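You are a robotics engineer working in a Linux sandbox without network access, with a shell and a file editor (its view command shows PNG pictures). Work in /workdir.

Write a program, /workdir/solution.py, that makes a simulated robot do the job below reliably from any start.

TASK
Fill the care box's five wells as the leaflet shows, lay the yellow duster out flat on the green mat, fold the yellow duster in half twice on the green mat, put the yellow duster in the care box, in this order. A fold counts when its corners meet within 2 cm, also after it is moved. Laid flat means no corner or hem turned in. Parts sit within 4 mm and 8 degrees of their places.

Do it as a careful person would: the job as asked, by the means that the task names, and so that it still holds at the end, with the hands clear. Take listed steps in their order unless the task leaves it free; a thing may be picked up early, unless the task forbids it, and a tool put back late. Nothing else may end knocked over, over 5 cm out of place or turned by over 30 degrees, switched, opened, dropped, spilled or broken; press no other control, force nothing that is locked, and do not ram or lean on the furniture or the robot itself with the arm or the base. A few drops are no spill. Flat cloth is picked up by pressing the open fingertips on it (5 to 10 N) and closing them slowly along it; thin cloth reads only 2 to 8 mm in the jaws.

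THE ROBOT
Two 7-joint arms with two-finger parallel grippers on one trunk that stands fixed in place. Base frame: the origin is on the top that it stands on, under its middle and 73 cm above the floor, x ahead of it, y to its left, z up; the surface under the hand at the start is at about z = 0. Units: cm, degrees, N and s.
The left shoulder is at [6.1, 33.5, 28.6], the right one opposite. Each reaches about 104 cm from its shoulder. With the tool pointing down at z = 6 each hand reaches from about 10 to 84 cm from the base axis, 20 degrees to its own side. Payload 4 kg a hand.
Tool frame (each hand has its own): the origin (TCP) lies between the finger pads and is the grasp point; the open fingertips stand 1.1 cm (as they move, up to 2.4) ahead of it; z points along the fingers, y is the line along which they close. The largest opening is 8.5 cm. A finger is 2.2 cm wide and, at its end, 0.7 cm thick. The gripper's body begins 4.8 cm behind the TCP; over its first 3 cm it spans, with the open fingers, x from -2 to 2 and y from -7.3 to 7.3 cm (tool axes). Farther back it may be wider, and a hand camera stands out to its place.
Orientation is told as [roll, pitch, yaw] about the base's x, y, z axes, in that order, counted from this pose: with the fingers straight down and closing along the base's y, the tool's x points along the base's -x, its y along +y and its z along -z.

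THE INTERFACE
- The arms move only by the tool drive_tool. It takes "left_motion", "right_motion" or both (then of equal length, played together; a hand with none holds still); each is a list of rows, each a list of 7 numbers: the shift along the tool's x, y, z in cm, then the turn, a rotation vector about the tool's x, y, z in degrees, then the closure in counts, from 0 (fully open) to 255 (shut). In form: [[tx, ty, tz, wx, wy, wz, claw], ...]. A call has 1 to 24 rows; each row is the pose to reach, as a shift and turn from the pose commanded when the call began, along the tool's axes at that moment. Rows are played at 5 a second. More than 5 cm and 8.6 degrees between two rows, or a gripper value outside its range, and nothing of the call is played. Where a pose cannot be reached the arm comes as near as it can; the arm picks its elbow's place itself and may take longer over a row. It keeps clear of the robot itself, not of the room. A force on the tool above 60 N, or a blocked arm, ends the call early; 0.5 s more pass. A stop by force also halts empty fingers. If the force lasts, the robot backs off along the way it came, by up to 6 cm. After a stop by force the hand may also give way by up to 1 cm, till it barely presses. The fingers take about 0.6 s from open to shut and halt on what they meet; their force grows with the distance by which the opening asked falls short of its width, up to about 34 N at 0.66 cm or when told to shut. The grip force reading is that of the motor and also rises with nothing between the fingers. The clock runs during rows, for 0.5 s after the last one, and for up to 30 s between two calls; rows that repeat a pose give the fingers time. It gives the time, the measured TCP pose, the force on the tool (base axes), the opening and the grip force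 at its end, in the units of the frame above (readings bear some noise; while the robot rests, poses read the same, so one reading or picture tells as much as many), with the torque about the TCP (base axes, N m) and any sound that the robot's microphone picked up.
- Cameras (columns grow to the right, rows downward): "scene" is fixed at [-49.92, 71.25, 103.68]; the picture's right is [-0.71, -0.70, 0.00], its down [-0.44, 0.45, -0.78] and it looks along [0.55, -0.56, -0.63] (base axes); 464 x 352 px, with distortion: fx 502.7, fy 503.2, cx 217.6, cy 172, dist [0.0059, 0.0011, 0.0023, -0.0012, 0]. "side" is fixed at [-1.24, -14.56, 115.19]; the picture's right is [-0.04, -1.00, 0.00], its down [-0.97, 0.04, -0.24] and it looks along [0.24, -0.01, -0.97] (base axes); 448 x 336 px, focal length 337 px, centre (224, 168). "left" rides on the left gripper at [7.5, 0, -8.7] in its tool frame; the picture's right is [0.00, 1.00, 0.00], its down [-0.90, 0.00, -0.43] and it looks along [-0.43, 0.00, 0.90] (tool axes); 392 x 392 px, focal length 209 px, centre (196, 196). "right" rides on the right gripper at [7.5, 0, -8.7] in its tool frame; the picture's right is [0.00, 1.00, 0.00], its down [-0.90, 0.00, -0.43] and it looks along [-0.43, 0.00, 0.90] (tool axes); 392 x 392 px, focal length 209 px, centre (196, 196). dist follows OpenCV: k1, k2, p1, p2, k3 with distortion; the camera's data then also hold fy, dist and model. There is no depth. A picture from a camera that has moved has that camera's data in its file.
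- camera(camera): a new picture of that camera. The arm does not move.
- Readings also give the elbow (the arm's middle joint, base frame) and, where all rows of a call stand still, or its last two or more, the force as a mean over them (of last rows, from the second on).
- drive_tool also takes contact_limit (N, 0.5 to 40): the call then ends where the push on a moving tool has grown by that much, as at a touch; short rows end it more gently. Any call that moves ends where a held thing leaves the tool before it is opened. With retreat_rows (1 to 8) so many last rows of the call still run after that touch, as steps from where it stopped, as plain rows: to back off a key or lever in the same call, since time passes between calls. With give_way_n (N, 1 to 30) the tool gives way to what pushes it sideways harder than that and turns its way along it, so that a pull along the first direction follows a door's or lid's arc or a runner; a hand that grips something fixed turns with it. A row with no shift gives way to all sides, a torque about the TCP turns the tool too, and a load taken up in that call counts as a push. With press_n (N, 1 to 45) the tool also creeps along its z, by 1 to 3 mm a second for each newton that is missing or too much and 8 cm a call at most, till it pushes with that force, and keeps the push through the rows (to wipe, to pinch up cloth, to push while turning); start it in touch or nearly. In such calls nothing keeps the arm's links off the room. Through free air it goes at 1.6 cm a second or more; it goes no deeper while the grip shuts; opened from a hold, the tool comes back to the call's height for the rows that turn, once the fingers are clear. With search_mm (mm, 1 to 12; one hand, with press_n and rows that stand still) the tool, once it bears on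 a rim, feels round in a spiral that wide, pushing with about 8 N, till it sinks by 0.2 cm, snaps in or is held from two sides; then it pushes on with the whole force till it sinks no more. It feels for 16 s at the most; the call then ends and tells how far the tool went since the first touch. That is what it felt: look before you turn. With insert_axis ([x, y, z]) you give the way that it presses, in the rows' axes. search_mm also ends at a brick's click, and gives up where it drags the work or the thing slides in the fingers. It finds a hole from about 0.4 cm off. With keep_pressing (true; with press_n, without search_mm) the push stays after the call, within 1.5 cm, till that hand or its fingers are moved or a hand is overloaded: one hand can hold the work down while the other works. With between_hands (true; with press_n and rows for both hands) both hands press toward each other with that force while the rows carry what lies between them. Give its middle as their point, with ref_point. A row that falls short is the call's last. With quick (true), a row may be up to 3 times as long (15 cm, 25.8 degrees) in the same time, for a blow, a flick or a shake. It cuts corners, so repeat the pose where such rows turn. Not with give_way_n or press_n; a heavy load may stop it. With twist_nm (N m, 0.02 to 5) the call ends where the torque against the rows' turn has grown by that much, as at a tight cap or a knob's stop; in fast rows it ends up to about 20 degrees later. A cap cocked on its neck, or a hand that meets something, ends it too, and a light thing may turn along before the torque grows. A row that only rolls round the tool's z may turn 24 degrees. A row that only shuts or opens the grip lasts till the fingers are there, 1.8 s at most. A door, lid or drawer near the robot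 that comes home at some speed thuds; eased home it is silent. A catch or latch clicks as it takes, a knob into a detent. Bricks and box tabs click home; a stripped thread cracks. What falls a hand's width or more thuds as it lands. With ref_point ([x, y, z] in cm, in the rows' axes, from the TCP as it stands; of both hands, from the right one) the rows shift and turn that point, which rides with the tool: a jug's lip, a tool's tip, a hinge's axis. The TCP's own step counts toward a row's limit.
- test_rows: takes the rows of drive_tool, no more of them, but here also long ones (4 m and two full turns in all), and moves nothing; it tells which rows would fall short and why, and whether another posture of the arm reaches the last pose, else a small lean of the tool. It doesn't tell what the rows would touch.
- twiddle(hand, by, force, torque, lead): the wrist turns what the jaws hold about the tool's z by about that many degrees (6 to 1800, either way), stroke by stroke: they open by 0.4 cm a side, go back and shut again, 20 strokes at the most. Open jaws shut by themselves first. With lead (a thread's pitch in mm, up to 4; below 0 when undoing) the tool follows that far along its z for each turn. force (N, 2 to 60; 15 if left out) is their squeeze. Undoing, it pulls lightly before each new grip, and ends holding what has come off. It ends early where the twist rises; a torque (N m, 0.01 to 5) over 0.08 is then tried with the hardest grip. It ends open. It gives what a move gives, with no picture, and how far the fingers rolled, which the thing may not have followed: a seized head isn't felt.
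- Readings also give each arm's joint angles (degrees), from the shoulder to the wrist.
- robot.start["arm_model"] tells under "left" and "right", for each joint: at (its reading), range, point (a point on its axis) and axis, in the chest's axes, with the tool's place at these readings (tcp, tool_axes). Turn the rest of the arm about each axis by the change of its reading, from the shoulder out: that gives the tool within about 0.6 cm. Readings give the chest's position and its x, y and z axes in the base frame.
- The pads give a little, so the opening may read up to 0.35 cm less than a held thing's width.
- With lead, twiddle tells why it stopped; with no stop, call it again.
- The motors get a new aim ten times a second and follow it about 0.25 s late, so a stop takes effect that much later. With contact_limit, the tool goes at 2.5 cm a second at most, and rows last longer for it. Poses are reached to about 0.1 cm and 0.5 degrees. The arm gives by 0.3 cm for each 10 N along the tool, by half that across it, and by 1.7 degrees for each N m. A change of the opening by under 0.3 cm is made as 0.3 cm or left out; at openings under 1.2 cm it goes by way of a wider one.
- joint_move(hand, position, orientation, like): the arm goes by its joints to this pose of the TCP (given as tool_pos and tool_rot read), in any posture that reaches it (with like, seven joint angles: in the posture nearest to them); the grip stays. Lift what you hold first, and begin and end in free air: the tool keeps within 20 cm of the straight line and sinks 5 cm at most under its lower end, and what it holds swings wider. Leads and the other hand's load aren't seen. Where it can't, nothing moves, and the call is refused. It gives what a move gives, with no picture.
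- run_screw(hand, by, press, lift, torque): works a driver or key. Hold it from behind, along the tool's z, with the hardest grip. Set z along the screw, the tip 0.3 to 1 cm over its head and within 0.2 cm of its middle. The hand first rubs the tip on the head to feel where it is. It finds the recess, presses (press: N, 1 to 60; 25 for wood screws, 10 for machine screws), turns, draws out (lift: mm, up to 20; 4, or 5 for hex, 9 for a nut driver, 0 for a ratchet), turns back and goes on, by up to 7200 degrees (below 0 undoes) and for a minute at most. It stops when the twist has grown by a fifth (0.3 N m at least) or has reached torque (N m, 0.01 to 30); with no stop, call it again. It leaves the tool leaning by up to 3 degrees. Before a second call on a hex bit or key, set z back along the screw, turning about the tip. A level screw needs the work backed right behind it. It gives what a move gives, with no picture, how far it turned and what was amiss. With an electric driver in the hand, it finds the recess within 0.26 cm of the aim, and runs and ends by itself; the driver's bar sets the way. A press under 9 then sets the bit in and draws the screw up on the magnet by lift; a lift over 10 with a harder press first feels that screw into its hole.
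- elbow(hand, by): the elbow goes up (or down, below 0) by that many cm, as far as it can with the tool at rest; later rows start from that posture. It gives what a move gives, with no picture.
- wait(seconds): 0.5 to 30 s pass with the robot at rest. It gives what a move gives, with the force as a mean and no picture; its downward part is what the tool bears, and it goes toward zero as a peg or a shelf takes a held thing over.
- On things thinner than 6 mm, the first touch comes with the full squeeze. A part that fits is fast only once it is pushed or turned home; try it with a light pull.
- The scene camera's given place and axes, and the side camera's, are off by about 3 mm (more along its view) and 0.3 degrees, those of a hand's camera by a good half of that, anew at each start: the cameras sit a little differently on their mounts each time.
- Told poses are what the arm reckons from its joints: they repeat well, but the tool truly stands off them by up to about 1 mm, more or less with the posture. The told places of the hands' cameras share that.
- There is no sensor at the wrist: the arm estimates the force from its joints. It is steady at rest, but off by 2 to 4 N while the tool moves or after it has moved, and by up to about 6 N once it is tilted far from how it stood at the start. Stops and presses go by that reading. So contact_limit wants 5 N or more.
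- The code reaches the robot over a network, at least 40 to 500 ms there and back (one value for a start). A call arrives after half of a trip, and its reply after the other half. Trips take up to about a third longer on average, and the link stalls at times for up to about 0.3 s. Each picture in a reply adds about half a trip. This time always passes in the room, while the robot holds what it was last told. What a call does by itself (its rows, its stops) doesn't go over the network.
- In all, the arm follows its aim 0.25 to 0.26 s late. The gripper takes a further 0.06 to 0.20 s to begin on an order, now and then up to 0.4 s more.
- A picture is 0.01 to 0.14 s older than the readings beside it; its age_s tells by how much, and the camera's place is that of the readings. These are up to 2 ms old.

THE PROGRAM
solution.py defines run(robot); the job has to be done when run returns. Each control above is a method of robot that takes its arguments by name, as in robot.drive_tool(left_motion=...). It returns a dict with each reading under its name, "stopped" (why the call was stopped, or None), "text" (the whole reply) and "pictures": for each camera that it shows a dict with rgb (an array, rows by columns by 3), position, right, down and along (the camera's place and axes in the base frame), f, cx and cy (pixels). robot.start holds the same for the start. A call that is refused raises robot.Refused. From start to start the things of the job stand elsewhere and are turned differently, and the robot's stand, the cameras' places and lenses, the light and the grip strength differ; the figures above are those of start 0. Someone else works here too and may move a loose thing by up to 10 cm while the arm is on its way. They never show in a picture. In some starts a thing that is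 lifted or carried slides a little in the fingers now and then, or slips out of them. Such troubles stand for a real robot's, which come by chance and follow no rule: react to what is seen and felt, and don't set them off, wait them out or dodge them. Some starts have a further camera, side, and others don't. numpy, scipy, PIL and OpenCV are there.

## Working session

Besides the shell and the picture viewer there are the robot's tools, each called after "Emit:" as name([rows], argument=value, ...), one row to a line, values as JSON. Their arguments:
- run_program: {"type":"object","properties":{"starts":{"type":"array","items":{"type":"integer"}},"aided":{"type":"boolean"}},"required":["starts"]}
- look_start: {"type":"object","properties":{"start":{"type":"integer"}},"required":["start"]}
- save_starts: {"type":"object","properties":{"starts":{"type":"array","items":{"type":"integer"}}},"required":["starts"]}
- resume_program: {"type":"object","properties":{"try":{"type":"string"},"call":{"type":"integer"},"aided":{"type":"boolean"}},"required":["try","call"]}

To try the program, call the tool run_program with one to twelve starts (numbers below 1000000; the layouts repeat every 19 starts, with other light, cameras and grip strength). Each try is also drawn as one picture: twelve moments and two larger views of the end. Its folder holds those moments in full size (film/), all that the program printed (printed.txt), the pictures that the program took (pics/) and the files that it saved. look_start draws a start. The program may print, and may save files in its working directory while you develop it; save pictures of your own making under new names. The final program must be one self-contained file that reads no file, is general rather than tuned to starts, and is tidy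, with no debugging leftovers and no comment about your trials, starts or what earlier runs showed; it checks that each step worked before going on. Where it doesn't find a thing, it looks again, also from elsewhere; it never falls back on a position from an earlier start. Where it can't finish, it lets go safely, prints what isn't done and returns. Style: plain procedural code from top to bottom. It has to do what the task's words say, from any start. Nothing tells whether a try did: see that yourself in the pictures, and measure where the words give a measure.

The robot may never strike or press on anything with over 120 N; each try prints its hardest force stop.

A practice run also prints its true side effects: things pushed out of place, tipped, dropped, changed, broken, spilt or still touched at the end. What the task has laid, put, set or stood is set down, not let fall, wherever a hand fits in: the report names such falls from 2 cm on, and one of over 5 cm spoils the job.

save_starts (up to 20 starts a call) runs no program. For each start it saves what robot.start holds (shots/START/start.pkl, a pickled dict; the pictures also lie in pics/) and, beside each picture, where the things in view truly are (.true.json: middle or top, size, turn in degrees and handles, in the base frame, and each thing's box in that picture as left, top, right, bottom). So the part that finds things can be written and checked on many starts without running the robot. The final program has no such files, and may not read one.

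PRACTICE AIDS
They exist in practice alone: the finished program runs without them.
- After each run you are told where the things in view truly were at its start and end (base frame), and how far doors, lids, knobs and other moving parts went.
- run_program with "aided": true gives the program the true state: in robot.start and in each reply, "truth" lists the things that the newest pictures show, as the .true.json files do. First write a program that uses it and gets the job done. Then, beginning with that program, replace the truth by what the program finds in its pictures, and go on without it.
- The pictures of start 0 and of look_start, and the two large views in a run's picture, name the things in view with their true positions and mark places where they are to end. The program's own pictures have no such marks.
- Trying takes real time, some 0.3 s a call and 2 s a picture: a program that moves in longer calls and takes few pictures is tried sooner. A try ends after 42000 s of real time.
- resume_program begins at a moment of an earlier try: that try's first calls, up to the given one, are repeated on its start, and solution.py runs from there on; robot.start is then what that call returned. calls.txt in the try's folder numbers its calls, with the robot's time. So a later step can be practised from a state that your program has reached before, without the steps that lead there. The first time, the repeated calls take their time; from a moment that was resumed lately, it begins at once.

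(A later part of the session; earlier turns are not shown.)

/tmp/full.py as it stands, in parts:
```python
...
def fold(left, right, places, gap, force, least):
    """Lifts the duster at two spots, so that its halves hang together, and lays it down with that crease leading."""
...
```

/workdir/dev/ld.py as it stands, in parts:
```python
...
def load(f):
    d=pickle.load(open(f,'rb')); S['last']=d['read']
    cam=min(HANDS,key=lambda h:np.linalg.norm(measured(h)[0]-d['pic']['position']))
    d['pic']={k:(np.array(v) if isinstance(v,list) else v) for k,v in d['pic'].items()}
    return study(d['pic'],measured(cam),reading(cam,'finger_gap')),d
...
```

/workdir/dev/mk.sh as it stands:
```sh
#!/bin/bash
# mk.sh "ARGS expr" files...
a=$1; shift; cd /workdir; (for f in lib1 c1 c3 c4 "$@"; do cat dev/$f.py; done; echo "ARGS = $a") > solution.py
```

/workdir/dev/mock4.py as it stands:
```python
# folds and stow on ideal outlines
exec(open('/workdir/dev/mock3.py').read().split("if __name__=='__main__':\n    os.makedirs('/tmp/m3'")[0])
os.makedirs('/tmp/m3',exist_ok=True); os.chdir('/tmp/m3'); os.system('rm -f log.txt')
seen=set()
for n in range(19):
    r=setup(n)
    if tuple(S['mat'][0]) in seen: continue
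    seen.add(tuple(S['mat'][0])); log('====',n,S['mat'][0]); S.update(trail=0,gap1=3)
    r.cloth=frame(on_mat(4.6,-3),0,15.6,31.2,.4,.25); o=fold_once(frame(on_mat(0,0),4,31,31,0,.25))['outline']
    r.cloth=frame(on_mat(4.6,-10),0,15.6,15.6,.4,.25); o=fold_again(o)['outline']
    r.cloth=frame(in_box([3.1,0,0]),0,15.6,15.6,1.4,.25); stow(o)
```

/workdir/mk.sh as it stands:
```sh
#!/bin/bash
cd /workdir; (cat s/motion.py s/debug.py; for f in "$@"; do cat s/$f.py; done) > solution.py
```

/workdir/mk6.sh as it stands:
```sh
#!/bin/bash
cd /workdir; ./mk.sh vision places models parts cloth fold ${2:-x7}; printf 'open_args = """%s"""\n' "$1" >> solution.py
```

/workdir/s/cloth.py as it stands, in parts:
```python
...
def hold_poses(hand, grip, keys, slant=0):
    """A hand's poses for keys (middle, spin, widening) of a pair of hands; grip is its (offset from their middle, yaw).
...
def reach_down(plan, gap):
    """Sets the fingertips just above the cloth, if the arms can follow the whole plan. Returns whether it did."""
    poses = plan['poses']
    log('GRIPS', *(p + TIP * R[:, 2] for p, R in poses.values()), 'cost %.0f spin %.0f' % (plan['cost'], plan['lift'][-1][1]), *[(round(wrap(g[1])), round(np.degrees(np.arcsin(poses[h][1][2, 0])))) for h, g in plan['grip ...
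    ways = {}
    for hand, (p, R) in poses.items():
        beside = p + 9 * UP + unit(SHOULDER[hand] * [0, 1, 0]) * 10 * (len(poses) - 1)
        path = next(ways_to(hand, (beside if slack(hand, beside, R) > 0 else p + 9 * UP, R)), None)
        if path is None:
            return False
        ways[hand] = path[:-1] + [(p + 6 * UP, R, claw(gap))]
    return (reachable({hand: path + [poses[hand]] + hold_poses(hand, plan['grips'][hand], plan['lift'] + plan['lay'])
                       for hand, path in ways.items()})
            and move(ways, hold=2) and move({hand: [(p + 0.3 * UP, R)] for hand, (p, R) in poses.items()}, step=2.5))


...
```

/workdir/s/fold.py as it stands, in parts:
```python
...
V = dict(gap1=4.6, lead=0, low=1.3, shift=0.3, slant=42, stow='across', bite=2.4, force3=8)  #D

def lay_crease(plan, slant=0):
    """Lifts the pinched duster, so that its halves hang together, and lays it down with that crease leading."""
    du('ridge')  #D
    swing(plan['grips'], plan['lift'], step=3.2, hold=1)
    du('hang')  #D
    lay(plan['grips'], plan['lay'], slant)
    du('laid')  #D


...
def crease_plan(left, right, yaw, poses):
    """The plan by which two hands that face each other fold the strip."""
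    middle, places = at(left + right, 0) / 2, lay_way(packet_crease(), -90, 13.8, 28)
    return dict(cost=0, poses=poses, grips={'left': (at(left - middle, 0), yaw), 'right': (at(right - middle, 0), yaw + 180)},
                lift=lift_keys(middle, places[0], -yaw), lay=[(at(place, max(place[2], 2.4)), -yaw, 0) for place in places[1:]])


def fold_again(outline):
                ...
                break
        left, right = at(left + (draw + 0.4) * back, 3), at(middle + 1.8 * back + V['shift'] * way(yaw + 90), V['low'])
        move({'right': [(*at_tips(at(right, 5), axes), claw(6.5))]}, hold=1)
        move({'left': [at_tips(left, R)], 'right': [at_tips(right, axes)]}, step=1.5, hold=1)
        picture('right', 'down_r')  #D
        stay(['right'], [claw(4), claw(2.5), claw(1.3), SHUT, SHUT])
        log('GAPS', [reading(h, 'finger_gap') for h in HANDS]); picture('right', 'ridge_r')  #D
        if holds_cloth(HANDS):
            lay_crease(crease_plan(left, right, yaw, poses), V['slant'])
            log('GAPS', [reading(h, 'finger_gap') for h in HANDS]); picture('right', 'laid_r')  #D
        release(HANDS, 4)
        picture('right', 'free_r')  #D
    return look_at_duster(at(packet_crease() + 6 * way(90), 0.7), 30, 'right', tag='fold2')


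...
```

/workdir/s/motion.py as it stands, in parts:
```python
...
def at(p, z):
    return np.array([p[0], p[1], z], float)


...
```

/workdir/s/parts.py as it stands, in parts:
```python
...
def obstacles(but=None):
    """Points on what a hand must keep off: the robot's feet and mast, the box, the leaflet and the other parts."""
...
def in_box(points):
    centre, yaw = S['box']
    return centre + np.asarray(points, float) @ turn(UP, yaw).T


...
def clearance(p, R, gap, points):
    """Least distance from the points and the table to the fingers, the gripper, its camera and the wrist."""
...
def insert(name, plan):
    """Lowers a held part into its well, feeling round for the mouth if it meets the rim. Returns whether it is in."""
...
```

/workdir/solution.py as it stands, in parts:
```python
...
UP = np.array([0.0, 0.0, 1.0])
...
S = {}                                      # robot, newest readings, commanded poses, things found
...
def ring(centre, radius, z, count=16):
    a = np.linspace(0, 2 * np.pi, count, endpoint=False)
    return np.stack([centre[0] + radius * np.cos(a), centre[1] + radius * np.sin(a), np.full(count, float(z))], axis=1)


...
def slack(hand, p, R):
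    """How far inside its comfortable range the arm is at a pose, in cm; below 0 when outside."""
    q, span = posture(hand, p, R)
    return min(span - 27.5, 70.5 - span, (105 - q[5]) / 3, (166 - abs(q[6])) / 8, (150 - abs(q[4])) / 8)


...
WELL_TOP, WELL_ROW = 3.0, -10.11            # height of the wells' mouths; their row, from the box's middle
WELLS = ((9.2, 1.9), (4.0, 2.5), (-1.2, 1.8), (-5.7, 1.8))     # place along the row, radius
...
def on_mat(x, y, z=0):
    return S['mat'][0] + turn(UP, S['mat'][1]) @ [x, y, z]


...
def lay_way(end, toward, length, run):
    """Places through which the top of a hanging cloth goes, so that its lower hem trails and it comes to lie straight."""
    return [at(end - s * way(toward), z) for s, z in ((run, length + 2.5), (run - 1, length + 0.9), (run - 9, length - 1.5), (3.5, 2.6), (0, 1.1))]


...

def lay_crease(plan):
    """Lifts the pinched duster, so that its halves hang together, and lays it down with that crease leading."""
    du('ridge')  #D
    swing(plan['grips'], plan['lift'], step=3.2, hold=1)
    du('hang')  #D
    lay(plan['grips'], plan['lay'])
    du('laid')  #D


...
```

```bash
cd /workdir; python3 - <<'E'
p='s/cloth.py'; s=open(p).read()
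s=s.replace("""hold_poses(hand, plan['grips'][hand], plan['lift'] + plan['lay'])
                       for hand""","""hold_poses(hand, plan['grips'][hand], plan['lift'])
                       + hold_poses(hand, plan['grips'][hand], plan['lay'], plan.get('slant', 0)) for hand""")
open(p,'w').write(s)
p='s/fold.py'; s=open(p).read()
s=s.replace("def lay_crease(plan, slant=0):","def lay_crease(plan):").replace("plan['lay'], slant)","plan['lay'], plan.get('slant', 0))").replace("poses), V['slant'])","poses))")
s=s.replace("return dict(cost=0, poses=poses, grips={'left': (at(left - middle","return dict(cost=0, slant=V['slant'], poses=poses, grips={'left': (at(left - middle")
open(p,'w').write(s)
E
./mk.sh vision places models parts cloth fold main; python3 dev/mock4.py 2>&1 | tail; grep -v -e duster -e area /tmp/m3/log.txt | cut -c1-200 | head -70
```

```text
ROOM -3.190710883239766 71.30000000000038
ROOM -1.955216444959878 73.4000000000004
ROOM -1.955216444959878 76.30000000000044
ROOM -1.1065400289468634 78.40000000000046
ROOM -2.5188637726753225 80.10000000000048
ROOM -3.1978957390118667 70.30000000000037
ROOM -1.5447830872749977 72.40000000000039
ROOM -1.5447830872749977 75.30000000000042
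ROOM -1.0621297280469717 77.40000000000045
ROOM -1.5762438298536496 79.10000000000046
[ 18.5|   0|6] ==== 0 [39.5  8.5  0. ]
[ 18.5|   0|6] GRIPS [38.46 21.96  0.35] [40.34 -4.97  0.35] cost 8 spin -4 (94, 0) (94, 0)
[ 36.5|   1|11] pinched [0.2, 0.2] [0.2, 0.2] gap 4.6 F 10
[ 57.0|   1|19] GRIPS [50.3   5.8   0.73] [37.3   5.8   5.38] cost 0 spin -0 (0, -12) (-180, -20)
[ 77.4|   1|25] pinched [0.2] [0.2] gap 4.4 F 6
[ 79.1|   1|27] ARCH [36.2 -1.4  0. ] 15.400000000000219
[ 85.6|   1|31] GAPS [0.2, 0.2]
[100.1|   1|34] GAPS [0.2, 0.2]
[113.2|   1|42] LOOK AGAIN [44.1 18.   0.7] True True
[120.3|   1|47] GRIPS [44.1  -8.36  0.85] cost 0 spin 0 (0, 0)
[130.5|   1|53] pinched [0.2] [0.2] gap 3.1 F 8
[ 18.5|   1|67] ==== 1 [39.5 13.5  0. ]
[ 18.5|   2|67] GRIPS [38.46 26.96  0.35] [40.34  0.03  0.35] cost 7 spin -4 (94, 0) (94, 0)
[ 36.5|   2|72] pinched [0.2, 0.2] [0.2, 0.2] gap 4.6 F 10
[ 57.0|   2|80] GRIPS [50.3  10.8   0.73] [37.3  10.8   5.38] cost 0 spin -0 (0, -12) (-180, -20)
[ 77.4|   2|86] pinched [0.2] [0.2] gap 4.4 F 6
[ 79.1|   2|88] ARCH [36.2  3.6  0. ] 15.400000000000219
[ 85.6|   2|92] GAPS [0.2, 0.2]
[ 99.3|   2|95] GAPS [0.2, 0.2]
[112.4|   2|103] GRIPS [44.   -3.15  0.85] cost 0 spin 0 (0, 0)
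[122.2|   2|109] pinched [0.2] [0.2] gap 3.1 F 8
[ 18.7|   3|121] ==== 2 [39.5 23.5  0. ]
[ 18.7|   3|121] GRIPS [38.46 36.96  0.35] [40.34 10.03  0.35] cost 5 spin -4 (94, 0) (94, 0)
[ 36.7|   3|126] pinched [0.2, 0.2] [0.2, 0.2] gap 4.6 F 10
[ 57.2|   3|134] GRIPS [50.3  20.8   0.73] [37.3  20.8   5.38] cost 0 spin -0 (0, -12) (-180, -20)
[ 77.6|   3|140] pinched [0.2] [0.2] gap 4.4 F 6
[ 79.3|   3|142] ARCH [36.2 13.6  0. ] 15.400000000000219
[ 85.8|   3|146] GAPS [0.2, 0.2]
[ 98.7|   3|149] GAPS [0.2, 0.2]
[111.8|   3|157] GRIPS [44.    6.65  0.85] cost 0 spin 0 (0, 0)
[121.2|   3|163] pinched [0.2] [0.2] gap 3.1 F 8
[ 19.1|   4|181] ==== 4 [39.5 33.5  0. ]
[ 19.1|   4|181] GRIPS [38.46 46.96  0.35] [40.34 20.03  0.35] cost 5 spin -4 (94, 0) (94, 0)
[ 37.5|   4|186] pinched [0.2, 0.2] [0.2, 0.2] gap 4.6 F 10
[ 58.0|   4|194] GRIPS [50.3  30.8   0.73] [37.3  30.8   5.38] cost 0 spin -0 (0, -12) (-180, -20)
[ 78.4|   4|200] pinched [0.2] [0.2] gap 4.4 F 6
[ 80.1|   4|202] ARCH [36.2 23.6  0. ] 15.400000000000219
[ 86.6|   4|206] GAPS [0.2, 0.2]
[ 99.1|   4|209] GAPS [0.2, 0.2]
[112.0|   4|217] GRIPS [44.   16.73  0.85] cost 0 spin 0 (0, 0)
[121.2|   4|223] pinched [0.2] [0.2] gap 3.1 F 8
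[ 18.9|   5|259] ==== 9 [34.5 28.5  0. ]
[ 18.9|   5|259] GRIPS [33.46 41.96  0.35] [35.34 15.03  0.35] cost 5 spin -4 (94, 0) (94, 0)
[ 36.9|   5|264] pinched [0.2, 0.2] [0.2, 0.2] gap 4.6 F 10
[ 57.0|   6|272] GRIPS [45.2  25.8   0.73] [32.4  25.8   5.38] cost 0 spin 0 (0, -12) (180, -20)
[ 77.4|   6|278] pinched [0.2] [0.2] gap 4.4 F 6
[ 79.1|   6|280] ARCH [31.2  18.55  0.  ] 15.50000000000022
[ 85.6|   6|284] GAPS [0.2, 0.2]
[ 98.1|   6|287] GAPS [0.2, 0.2]
[111.2|   6|295] GRIPS [39.   11.73  0.85] cost 0 spin 0 (0, 0)
[120.4|   6|301] pinched [0.2] [0.2] gap 3.1 F 8
[ 18.5|   7|331] ==== 13 [34.5 18.5  0. ]
[ 18.5|   7|331] GRIPS [33.46 31.96  0.35] [35.34  5.03  0.35] cost 6 spin -4 (94, 0) (94, 0)
[ 36.5|   7|336] pinched [0.2, 0.2] [0.2, 0.2] gap 4.6 F 10
[ 56.6|   7|344] GRIPS [45.2  15.8   0.73] [32.4  15.8   5.38] cost 0 spin 0 (0, -12) (180, -20)
[ 77.0|   7|350] pinched [0.2] [0.2] gap 4.4 F 6
[ 78.7|   7|352] ARCH [31.2   8.55  0.  ] 15.50000000000022
[ 85.2|   7|356] GAPS [0.2, 0.2]
[ 98.5|   7|359] GAPS [0.2, 0.2]
[111.6|   7|367] GRIPS [39.    1.82  0.85] cost 0 spin 0 (0, 0)
[121.2|   7|373] pinched [0.2] [0.2] gap 3.1 F 8
[ 18.5|   8|403] ==== 17 [39.5 18.5  0. ]
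[ 18.5|   8|403] GRIPS [38.46 31.96  0.35] [40.34  5.03  0.35] cost 6 spin -4 (94, 0) (94, 0)
[ 36.5|   8|408] pinched [0.2, 0.2] [0.2, 0.2] gap 4.6 F 10
[ 57.0|   9|416] GRIPS [50.3  15.8   0.73] [37.3  15.8   5.38] cost 0 spin -0 (0, -12) (-180, -20)
[ 77.4|   9|422] pinched [0.2] [0.2] gap 4.4 F 6
[ 79.1|   9|424] ARCH [36.2  8.6  0. ] 15.400000000000219
[ 85.6|   9|428] GAPS [0.2, 0.2]
[ 98.9|   9|431] GAPS [0.2, 0.2]
[112.0|   9|439] GRIPS [44.    1.83  0.85] cost 0 spin 0 (0, 0)
```

```bash
cd /workdir; ./mk6.sh "o = fold_again(o)['outline']; pairs('fold2')
if is_folded(o, SIDE / 2, SIDE / 2): stow(o); pairs('stow')"; python3 -c "import ast;ast.parse(open('solution.py').read())"
```

```text
(no output)
```

Emit:
resume_program(try="025_start10", call=82, aided=true)

```text
start 10: the program ran to its end; ended at 270 s after 43 calls; force stops 0; side effects: none; picture: runs/042_start10/film.png
truly, at the start (base frame, cm): oak oil bottle middle [21.7, -25.6, 5.3], turned 153.0 degrees; beeswax jar middle [1.4, 11.4, 2.4], turned 41.0 degrees; green touch-up pot middle [10.1, 10.2, 2.8], turned 60.0 degrees; blue touch-up pot middle [6.2, -9.4, 2.8], turned -155.0 degrees; cork block middle [17.7, 5.9, 3.5], turned 155.0 degrees; yellow duster middle [37.9, 67.2, 1.8], its own corners [[43.8, 71.5, 0.1], [37.8, 66.5, 0.3], [25.7, 63.7, 0.1], [36.2, 77.9, -0.3]], 31% lying open; green mat top [39.5, 33.5, 0.2], turned -90.0 degrees; care box top [44.1, -3.5, 0.8], turned -90.0 degrees; care box middle [41.0, -3.5, 1.8], turned -90.0 degrees; care leaflet middle [65.4, -9.0, 13.3], turned -90.0 degrees
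truly, at the end (base frame, cm): oak oil bottle middle [21.7, -25.6, 5.3], turned 153.0 degrees; beeswax jar middle [1.4, 11.4, 2.4], turned 41.0 degrees; green touch-up pot middle [10.1, 10.2, 2.8], turned 60.0 degrees; blue touch-up pot middle [6.2, -9.4, 2.8], turned -155.0 degrees; cork block middle [17.7, 5.9, 3.5], turned 155.0 degrees; yellow duster middle [43.8, -3.3, 1.2], its own corners [[36.0, 4.0, 1.0], [36.3, 4.3, 1.4], [36.1, 3.6, 0.9], [36.9, 4.3, 1.0]], 26% lying open; green mat top [39.5, 33.5, 0.2], turned -90.0 degrees; care box top [44.1, -3.5, 0.8], turned -90.0 degrees; care box middle [41.0, -3.5, 1.8], turned -90.0 degrees; care leaflet middle [66.7, -13.0, 13.3], turned -91.0 degrees
 start  [[36.8 46.1 0.3] [36.3 46.5 0.3] [35.9 14.9 1.0] [36.5 14.8 0.3]] 1.8 0.51
 pinched [0.4] [0.4] gap 4.4 F 6
 arch  [[39.2 43.0 0.3] [39.0 43.2 0.4] [38.6 18.4 1.0] [39.0 18.1 0.3]] 6.9 0.41
 ARCH [38.94 30.77  0.  ] 25.900000000000368
 GAPS [0.4 0.48]
 ridge  [[38.0 41.8 0.3] [37.9 41.9 0.4] [37.9 19.2 1.0] [38.3 19.0 0.3]] 4.9 0.39
 hang  [[34.1 47.0 5.2] [33.8 50.0 6.1] [34.5 46.1 4.6] [35.3 47.0 4.1]] 19.2 0.09
 laid  [[33.7 29.4 0.4] [33.7 29.3 0.6] [34.0 29.2 0.3] [34.7 30.1 0.4]] 5.2 0.24
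 GAPS [0.4 0.48]
 TEST right hand would fall short: row 8 9 10 (row 8: joint 7 at its end (1 is at the shoulder); short by 0.5 cm and 8.0 degrees; another posture of the arm reaches the last pose)
 TEST right hand would fall short: row 8 9 10 (row 8: joint 7 at its end (1 is at the shoulder); short by 1.7 cm and 10.0 degrees; another posture of the arm reaches the last pose)
 TEST right hand would fall short: row 8 9 10 (row 8: joint 7 at its end (1 is at the shoulder); short by 1.4 cm and 8.0 degrees; another posture of the arm reaches the last pose)
 TEST right hand would fall short: row 5 6 7 8 9 10 (row 5: the arm would meet the robot's body; short by 2.1 cm and 22.0 degrees; another posture of the arm reaches the last pose)
 fold2  [[33.7 29.4 0.4] [33.7 29.3 0.7] [34.0 29.2 0.3] [34.7 30.1 0.4]] 1.6 0.27
 area 262 sides cuts [16.6 16.2 16.2 16.1] [0.6 0.6 0.5 0.3]
 RESULT fold2 [0.3 0.4 0.5 1.1 1.2 1.3]
 pinched [0.65] [0.43] gap 3.1 F 8
 taken  [[33.8 29.3 0.4] [33.7 29.2 0.8] [34.0 29.0 0.3] [34.8 29.9 0.4]] 4.0 0.24
 carried  [[36.0 4.0 1.0] [36.3 4.3 1.5] [36.1 3.6 0.9] [36.9 4.3 1.0]] 4.0 0.24
 stow  [[36.0 4.0 1.0] [36.3 4.3 1.4] [36.1 3.6 0.9] [36.9 4.3 1.0]] 2.4 0.26
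 area 262 sides cuts [16.3 16.4 16.3 15.8] [0.4 0.7 0.3 0. ]
 RESULT stow [0.4 0.6 0.7 0.9 0.9 1.1]
```

```bash
cd /workdir; python3 - <<'E'
import pickle,glob
for r in ('041','042'):
  for f in sorted(glob.glob('runs/%s*/p[0-9]*.pkl'%r)):
    d=pickle.load(open(f,'rb')); t=[t for t in d['truth'] or [] if 'leaflet' in t['name']]
    print(f,t and (t[0]['centre'],t[0].get('size')))
E
grep -n "def leaflet" -A14 s/*.py; grep -n "def clearance" -A22 s/*.py;  grep -n "def obstacles" -A16 s/*.py
```

```text
runs/041_start10/p01_start.pkl ([65.4, -9.0, 13.3], [42.0, 19.3, 26.5])
runs/041_start10/p02_arch.pkl ([65.4, -9.0, 13.3], [42.0, 19.3, 26.5])
runs/041_start10/p03_down_r.pkl ([65.4, -9.0, 13.3], [42.0, 19.3, 26.5])
runs/041_start10/p04_ridge_r.pkl ([65.4, -9.0, 13.3], [42.0, 19.3, 26.5])
runs/041_start10/p05_laid_r.pkl ([65.4, -9.0, 13.3], [42.0, 19.3, 26.5])
runs/041_start10/p06_free_r.pkl ([65.4, -9.0, 13.3], [42.0, 19.3, 26.5])
runs/041_start10/p07_fold2.pkl ([65.4, -9.0, 13.3], [42.0, 19.3, 26.5])
runs/041_start10/p08_down_s.pkl ([65.4, -9.0, 13.3], [42.0, 19.3, 26.5])
runs/041_start10/p09_ridge_s.pkl ([65.4, -9.0, 13.3], [42.0, 19.3, 26.5])
runs/041_start10/p10_stow.pkl ([65.4, -9.0, 13.3], [42.0, 19.3, 26.5])
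runs/042_start10/p01_start.pkl ([65.4, -9.0, 13.3], [42.0, 19.3, 26.5])
runs/042_start10/p02_arch.pkl ([65.4, -9.0, 13.3], [42.0, 19.3, 26.5])
runs/042_start10/p03_down_r.pkl ([65.4, -9.0, 13.3], [42.0, 19.3, 26.5])
runs/042_start10/p04_ridge_r.pkl ([65.4, -9.0, 13.3], [42.0, 19.3, 26.5])
runs/042_start10/p05_laid_r.pkl ([66.1, -11.6, 13.3], [42.0, 19.3, 26.5])
runs/042_start10/p06_free_r.pkl ([66.7, -13.0, 13.3], [42.0, 19.3, 26.5])
runs/042_start10/p07_fold2.pkl []
runs/042_start10/p08_down_s.pkl ([66.7, -13.0, 13.3], [42.0, 19.3, 26.5])
runs/042_start10/p09_ridge_s.pkl ([66.7, -13.0, 13.3], [42.0, 19.3, 26.5])
runs/042_start10/p10_stow.pkl ([66.7, -13.0, 13.3], [42.0, 19.3, 26.5])
s/parts.py:19:def leaflet():
s/parts.py-20-    return in_box([[15 + 0.35 * z, y, z] for y in range(-26, 17, 3) for z in range(3, 28, 3)])
s/parts.py-21-
s/parts.py-22-
s/parts.py-23-def in_box(points):
s/parts.py-24-    centre, yaw = S['box']
s/parts.py-25-    return centre + np.asarray(points, float) @ turn(UP, yaw).T
s/parts.py-26-
s/parts.py-27-
s/parts.py-28-def well_mouth(index):
s/parts.py-29-    return in_box([WELL_ROW, (*WELLS, SLOT)[index][0], WELL_TOP])
s/parts.py-30-
s/parts.py-31-
s/parts.py-32-def clearance(p, R, gap, points):
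s/parts.py-33-    """Least distance from the points and the table to the fingers, the gripper, its camera and the wrist."""
s/parts.py:32:def clearance(p, R, gap, points):
s/parts.py-33-    """Least distance from the points and the table to the fingers, the gripper, its camera and the wrist."""
s/parts.py-34-    q = (points[np.linalg.norm(points - p + 12 * R[:, 2], axis=1) < 24] - p) @ R
s/parts.py-35-    q[:, 1] = np.abs(q[:, 1])
s/parts.py-36-    tip = np.interp(gap, [4, 8.5], [TIP, 1.1])
s/parts.py-37-    boxes = np.array([[-1.1, gap / 2, tip - 3.8, 1.1, gap / 2 + 0.75, tip],
s/parts.py-38-                      [-1.4, gap / 2, -4.8, 1.4, gap / 2 + 2.6, tip - 3.4],
s/parts.py-39-                      [-2, 0, -9, 2, 7.3, -4.8], [-4.2, 0, -WRIST, 4.2, 4.6, -7.8], [0, 0, -14, 10.5, 3, -7.2]])
s/parts.py-40-    outside = np.maximum(boxes[:, None, :3] - q, q - boxes[:, None, 3:])
s/parts.py-41-    apart = np.linalg.norm(np.maximum(outside, 0), axis=2) + np.minimum(outside.max(axis=2), 0)
s/parts.py-42-    above_table = p[2] + np.minimum(boxes[2:, :3] * R[2], boxes[2:, 3:] * R[2]).sum(axis=1).min() - 0.6
s/parts.py-43-    return float(np.min(apart - [[0], [0.2], [0.5], [1], [1]], initial=min(5, above_table)))
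s/parts.py-44-
s/parts.py-45-
s/parts.py-46-def hand_cost(hand, p, R, gap, points, need):
s/parts.py-47-    """What speaks against going straight down to a pose; infinite if the hand cannot."""
s/parts.py-48-    reach = min(slack(hand, p + z * UP, R) for z in (0, 12))
s/parts.py-49-    room = min(clearance(p + z * UP, R, gap, points) for z in (0, 3, 9)) if reach >= 0 else -1
s/parts.py-50-    if room < need:
s/parts.py-51-        return np.inf
s/parts.py-52-    wrist = p - WRIST * R[:, 2]
s/parts.py-53-    crossing = max(0, 32 - dist(wrist, SHOULDER[other(hand)]))
s/parts.py-54-    return 4 * max(0, 3 - reach) + 15 * max(0, need + 1 - room) + 0.04 * abs(posture(hand, p, R)[0][6]) + 2 * crossing
s/parts.py:7:def obstacles(but=None):
s/parts.py-8-    """Points on what a hand must keep off: the robot's feet and mast, the box, the leaflet and the other parts."""
s/parts.py-9-    points = [ring(ORIGIN, 4.8, z) for z in (2, 5)] + [frame([-2.5, 0], 0, 17.5, 5, z) for z in (8, 11)]
s/parts.py-10-    points += [ring([-0.3 * z, 0], 2.5, 10 + z, 8) for z in range(0, 50, 3)]
s/parts.py-11-    points += [ring(s, 6.0, z, 24) for s in SHOULDER.values() for z in range(2, 36, 2)]
s/parts.py-12-    centre, yaw = S['box']
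s/parts.py-13-    points += [frame(centre, yaw, BOX_LENGTH - d, BOX_WIDTH - d, BOX_RIM, 0.5) for d in (0, 2 * BOX_WALL)]
s/parts.py-14-    points += [frame(centre + WELL_ROW * way(yaw), yaw, INSERT_WIDTH, BOX_WIDTH - 2, WELL_TOP)]
s/parts.py-15-    points += [body(name, pose[:3], part_axes(pose)[0])[::2] for name, pose in S['parts'].items() if name != but]
s/parts.py-16-    return np.vstack(points + [leaflet()])
s/parts.py-17-
s/parts.py-18-
s/parts.py-19-def leaflet():
s/parts.py-20-    return in_box([[15 + 0.35 * z, y, z] for y in range(-26, 17, 3) for z in range(3, 28, 3)])
s/parts.py-21-
s/parts.py-22-
s/parts.py-23-def in_box(points):
```

View /workdir/runs/042_start10/film.png

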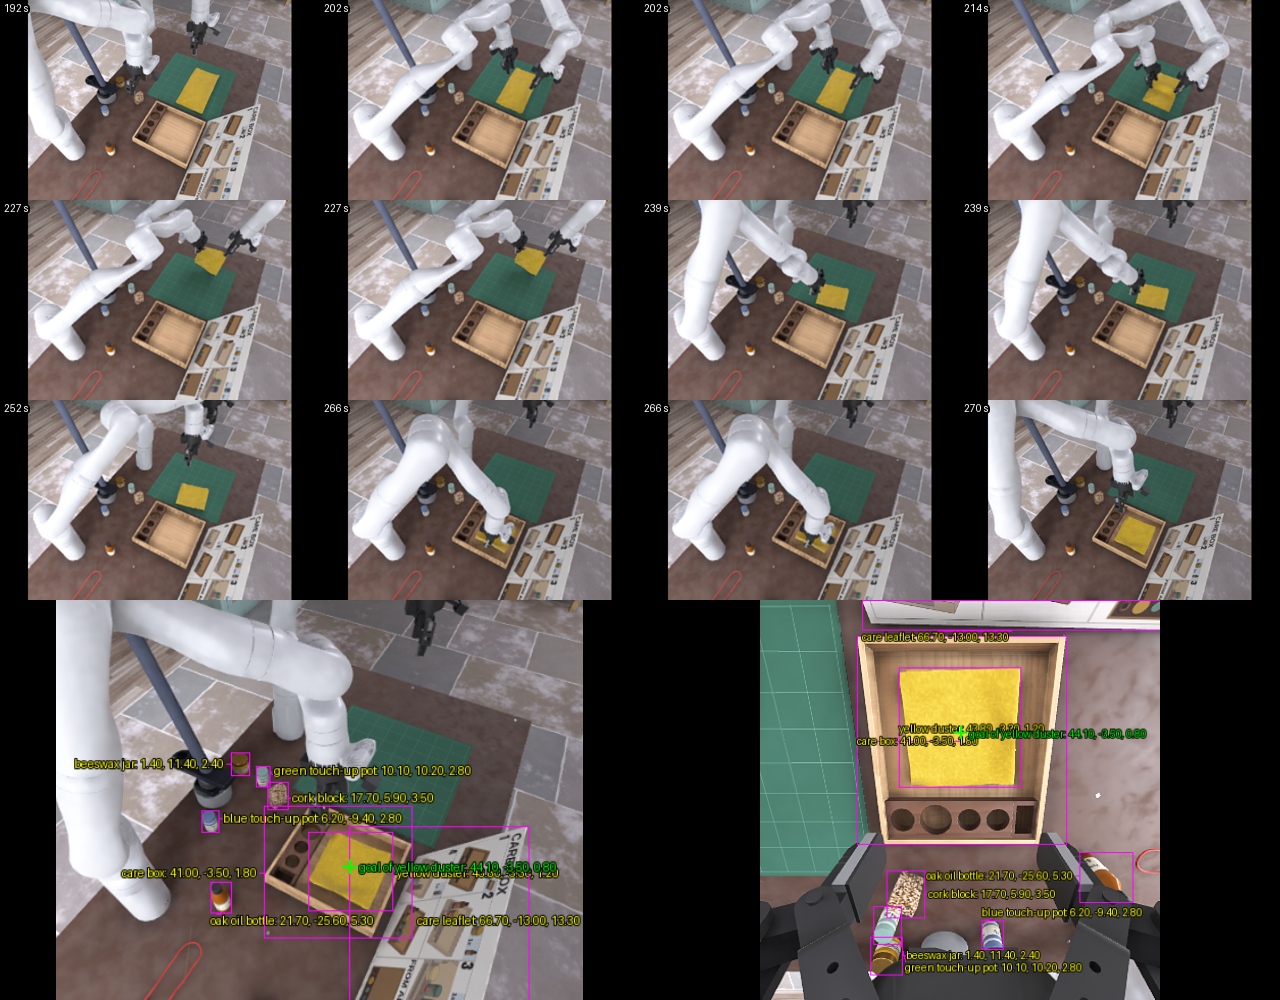

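```bash
cd /workdir; ./mk.sh vision places models parts cloth fold main; cat dev/mock3.py | head -60; grep -n "def seat\|S\['parts'\]\[" s/parts.py | head; cat > dev/t27.py <<'E'
import sys; sys.path.insert(0,'/workdir')
from solution import *
import itertools
for mx,my in ((39.5,8.5),(39.5,18.5),(39.5,33.5),(34.5,18.5),(34.5,28.5)):
    S.update(mat=(at([mx,my],0),0.),box=(at([mx+1.5,my-37],0),0.),parts={})
    pts=np.vstack([obstacles()]+[ring(in_box([WELL_ROW,y,0]),r,z) for (y,r),h in zip(WELLS,(11.5,6,6.5,6.5)) for z in np.arange(3,h+.1,1.)])
    print('mat',mx,my)
    for ex,ey in ((4.6,-15),(4.6,-8),(2,-10),(2,-8),(2,-6),(0,-10),(0,-8),(0,-6)):
        out=[]
        places=lay_way(on_mat(ex,ey),-90,13.8,25)
        keys=[(at(p,max(p[2],2.4)),0,0) for p in places]
        for h,g in (('left',(np.array([6.6,0,0]),0)),('right',(np.array([-6.6,0,0]),180))):
            P=hold_poses(h,g,keys[:1])+hold_poses(h,g,keys[1:],42); p,R=P[-1]; P+=[(p-3*R[:,2],R),(p-3*R[:,2]+7*UP,R)]
            out.append('%s clr %.1f slack %.1f lean %d..%d'%(h,min(clearance(*q,4,pts) for q in P),min(slack(h,*q) for q in P),*(np.degrees(np.arctan2(P[k][1][1,2],-P[k][1][2,2])) for k in (0,4))))
        print('  ',ex,ey,*out)
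E
python3 dev/t27.py
```

```text
"""planner check: real pictures of run 012, kinematic robot"""
import sys,glob; sys.argv=[0]+sys.argv[1:]
exec(open('/workdir/dev/mock2.py').read().split("if __name__")[0])
def prep(D):
    rd=D['read']; pic=D['pic']; old=S['last']
    h='left' if np.linalg.norm(pic['position']-rd['left_tool_pos'])<13 else 'right'
    S['last']=rd; out=study(pic,measured(h),rd[h+'_finger_gap']); S['last']=old; return out
class M3(Mock):
    def reply(s,*a,**k):
        r=Mock.reply(s,*a,**k)
        for h in HANDS: r[h+'_finger_gap']=max(r[h+'_finger_gap'],.2)
        return r
    def drive_tool(s,**kw):
        if kw.pop('quick',0): return s.reply()
        r=Mock.drive_tool(s,**kw); a,b=(limbs(h,*s.pose[h]) for h in HANDS)
        room=(np.linalg.norm(a[:,None,:3]-b[:,:3],axis=2)-a[:,None,3]-b[:,3]).min()
        if room<1.5: print('ROOM',room,s.t)
        return r
def setup(n):
    r=M3(n,0); begin(r); S['mat']=(at(r.mat,0),0.); S['box']=(r.box,0.); S['parts']={k:seat(k,i) for k,i in {'jar':1,'bottle':0,'green pot':2,'blue pot':3,'cork':4}.items()}
    for h,y in (('right',-25),('left',15)): repose(h,eye_pose(h,np.array([31,y,46]),0))
    stand_by('right'); return r
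def shape_of(f):
    D=pickle.load(open(f,'rb')); t=[t for t in D['truth'] or [] if 'duster' in t['name']]
    return trace(prep(D),t[0]['centre'] if t else S['mat'][0])
if __name__=='__main__':
    os.makedirs('/tmp/m3',exist_ok=True); os.chdir('/tmp/m3'); os.system('rm -f log.txt')
    for d in sorted(glob.glob('/workdir/runs/'+sys.argv[1]),key=lambda d:int(d.split('start')[1])):
        n=int(d.split('start')[1])
        for f in sorted(glob.glob(d+'/p[0-9]*.pkl')):
            tag=f.split('_')[-1][:-4]
            if tag not in sys.argv[2].split(','): continue
            r=setup(n); sh=shape_of(f); t0=time.time(); t=r.t; log('====',n,tag)
            S.update(held=[] if tag=='heap' else [on_mat(2,-14)] if tag=='op0' else [on_mat(-14,-11),on_mat(-14,12)],trail=90 if tag=='op0' else 0,repeats=int(tag not in('heap','op0')),missed=[],aligned=True,vary=lambda:[(.3,25,0,False),(.3,25,1,True)][n%2])
            ok=drag_out(sh) if tag=='heap' else smooth_corners(sh['outline']) if tag=='op8' else lay_out(sh,4.2,7,.3)
            print(n,tag,ok,'%.1f/%.0f'%(time.time()-t0,r.t-t),end=' | ')
125:    pose, points = S['parts'][name], obstacles(name)
232:                S['parts'][name] = pose
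235:                    pose = find_part(near, pics, S['parts'][near], 9, 0.45)
236:                    S['parts'][near] = S['parts'][near] if pose is None else pose
296:    was = S['parts'][name]
307:    S['parts'][name] = pose
349:    S['parts'][name] = resting(name, np.array([[*(p + R @ offset), *angles]]))[0]
355:        pose = S['parts'][name]
365:def seat(name, index):
419:        search_part(name, S['parts'][name])
mat 39.5 8.5
   4.6 -15 left clr -1.4 slack -0.2 lean 0..23 right clr -0.5 slack 1.2 lean 12..31
   4.6 -8 left clr 0.6 slack -0.8 lean 0..30 right clr 3.9 slack 0.6 lean 25..34
   2 -10 left clr -0.3 slack -2.2 lean 0..31 right clr 2.1 slack 0.7 lean 21..30
   2 -8 left clr 0.2 slack -2.1 lean 0..33 right clr 3.9 slack 0.5 lean 25..31
   2 -6 left clr 1.2 slack -3.4 lean 0..36 right clr 5.0 slack 0.5 lean 28..32
   0 -10 left clr 1.0 slack -2.4 lean 0..32 right clr 2.7 slack 0.9 lean 21..26
   0 -8 left clr 0.6 slack -3.7 lean 0..35 right clr 4.4 slack 1.1 lean 25..27
   0 -6 left clr 1.5 slack -3.4 lean 0..37 right clr 5.0 slack 1.1 lean 28..29
mat 39.5 18.5
   4.6 -15 left clr -2.4 slack -3.0 lean 0..35 right clr -1.8 slack 1.0 lean 30..36
   4.6 -8 left clr -0.8 slack -3.1 lean 0..40 right clr 4.2 slack 1.2 lean 37..32
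   2 -10 left clr -2.3 slack -2.8 lean 0..40 right clr 2.0 slack 1.2 lean 37..30
   2 -8 left clr -1.3 slack -2.6 lean 0..41 right clr 4.0 slack 1.1 lean 37..30
   2 -6 left clr -0.1 slack -2.5 lean 0..43 right clr 5.0 slack 0.5 lean 37..30
   0 -10 left clr -1.4 slack -2.8 lean 0..41 right clr 2.2 slack 0.4 lean 37..28
   0 -8 left clr -1.4 slack -2.6 lean 0..43 right clr 4.2 slack -0.7 lean 37..28
   0 -6 left clr 0.1 slack -1.5 lean 0..43 right clr 5.0 slack -1.4 lean 37..28
mat 39.5 33.5
   4.6 -15 left clr -2.3 slack -0.7 lean 0..43 right clr -1.0 slack -1.1 lean 37..32
   4.6 -8 left clr -1.4 slack 2.2 lean 0..43 right clr 4.0 slack 0.6 lean 37..33
   2 -10 left clr -1.8 slack 2.5 lean 0..43 right clr 1.9 slack 1.4 lean 37..31
   2 -8 left clr -1.7 slack 3.2 lean 0..43 right clr 3.9 slack 1.7 lean 37..31
   2 -6 left clr -0.1 slack 3.9 lean 0..43 right clr 5.0 slack -0.5 lean 39..31
   0 -10 left clr -1.6 slack 3.2 lean 0..43 right clr 2.1 slack 2.5 lean 37..29
   0 -8 left clr -1.4 slack 3.9 lean 0..43 right clr 4.4 slack 1.4 lean 37..27
   0 -6 left clr 0.1 slack 4.5 lean 0..43 right clr 5.0 slack 1.7 lean 39..29
mat 34.5 18.5
   4.6 -15 left clr -2.3 slack -2.4 lean 0..37 right clr -0.1 slack 1.1 lean 30..29
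   4.6 -8 left clr -1.4 slack -2.4 lean 0..43 right clr 5.0 slack -0.5 lean 37..26
   2 -10 left clr -1.8 slack -2.3 lean 0..43 right clr 3.1 slack 0.8 lean 37..24
   2 -8 left clr -1.7 slack -1.2 lean 0..43 right clr 2.7 slack 1.7 lean 37..24
   2 -6 left clr -0.1 slack -0.2 lean 0..43 right clr 2.2 slack 1.6 lean 37..24
   0 -10 left clr -1.6 slack -1.4 lean 0..43 right clr 1.7 slack 1.4 lean 37..22
   0 -8 left clr -1.4 slack -0.4 lean 0..43 right clr 0.8 slack 1.6 lean 37..22
   0 -6 left clr 0.1 slack 0.5 lean 0..43 right clr 0.2 slack -0.7 lean 37..22
mat 34.5 28.5
   4.6 -15 left clr -2.3 slack -0.8 lean 0..43 right clr 0.4 slack 1.3 lean 37..26
   4.6 -8 left clr -1.4 slack 2.2 lean 0..43 right clr 4.8 slack 1.1 lean 37..27
   2 -10 left clr -1.8 slack 2.4 lean 0..43 right clr 2.3 slack -1.2 lean 37..25
   2 -8 left clr -1.7 slack 3.1 lean 0..43 right clr 2.6 slack 2.4 lean 37..23
   2 -6 left clr -0.1 slack 3.8 lean 0..43 right clr 2.4 slack 3.2 lean 37..25
   0 -10 left clr -1.6 slack 3.0 lean 0..43 right clr 0.3 slack 1.1 lean 37..23
   0 -8 left clr -1.4 slack 3.8 lean 0..43 right clr 0.6 slack 3.0 lean 37..25
   0 -6 left clr 0.1 slack 4.5 lean 0..43 right clr 0.5 slack 3.8 lean 37..25
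```

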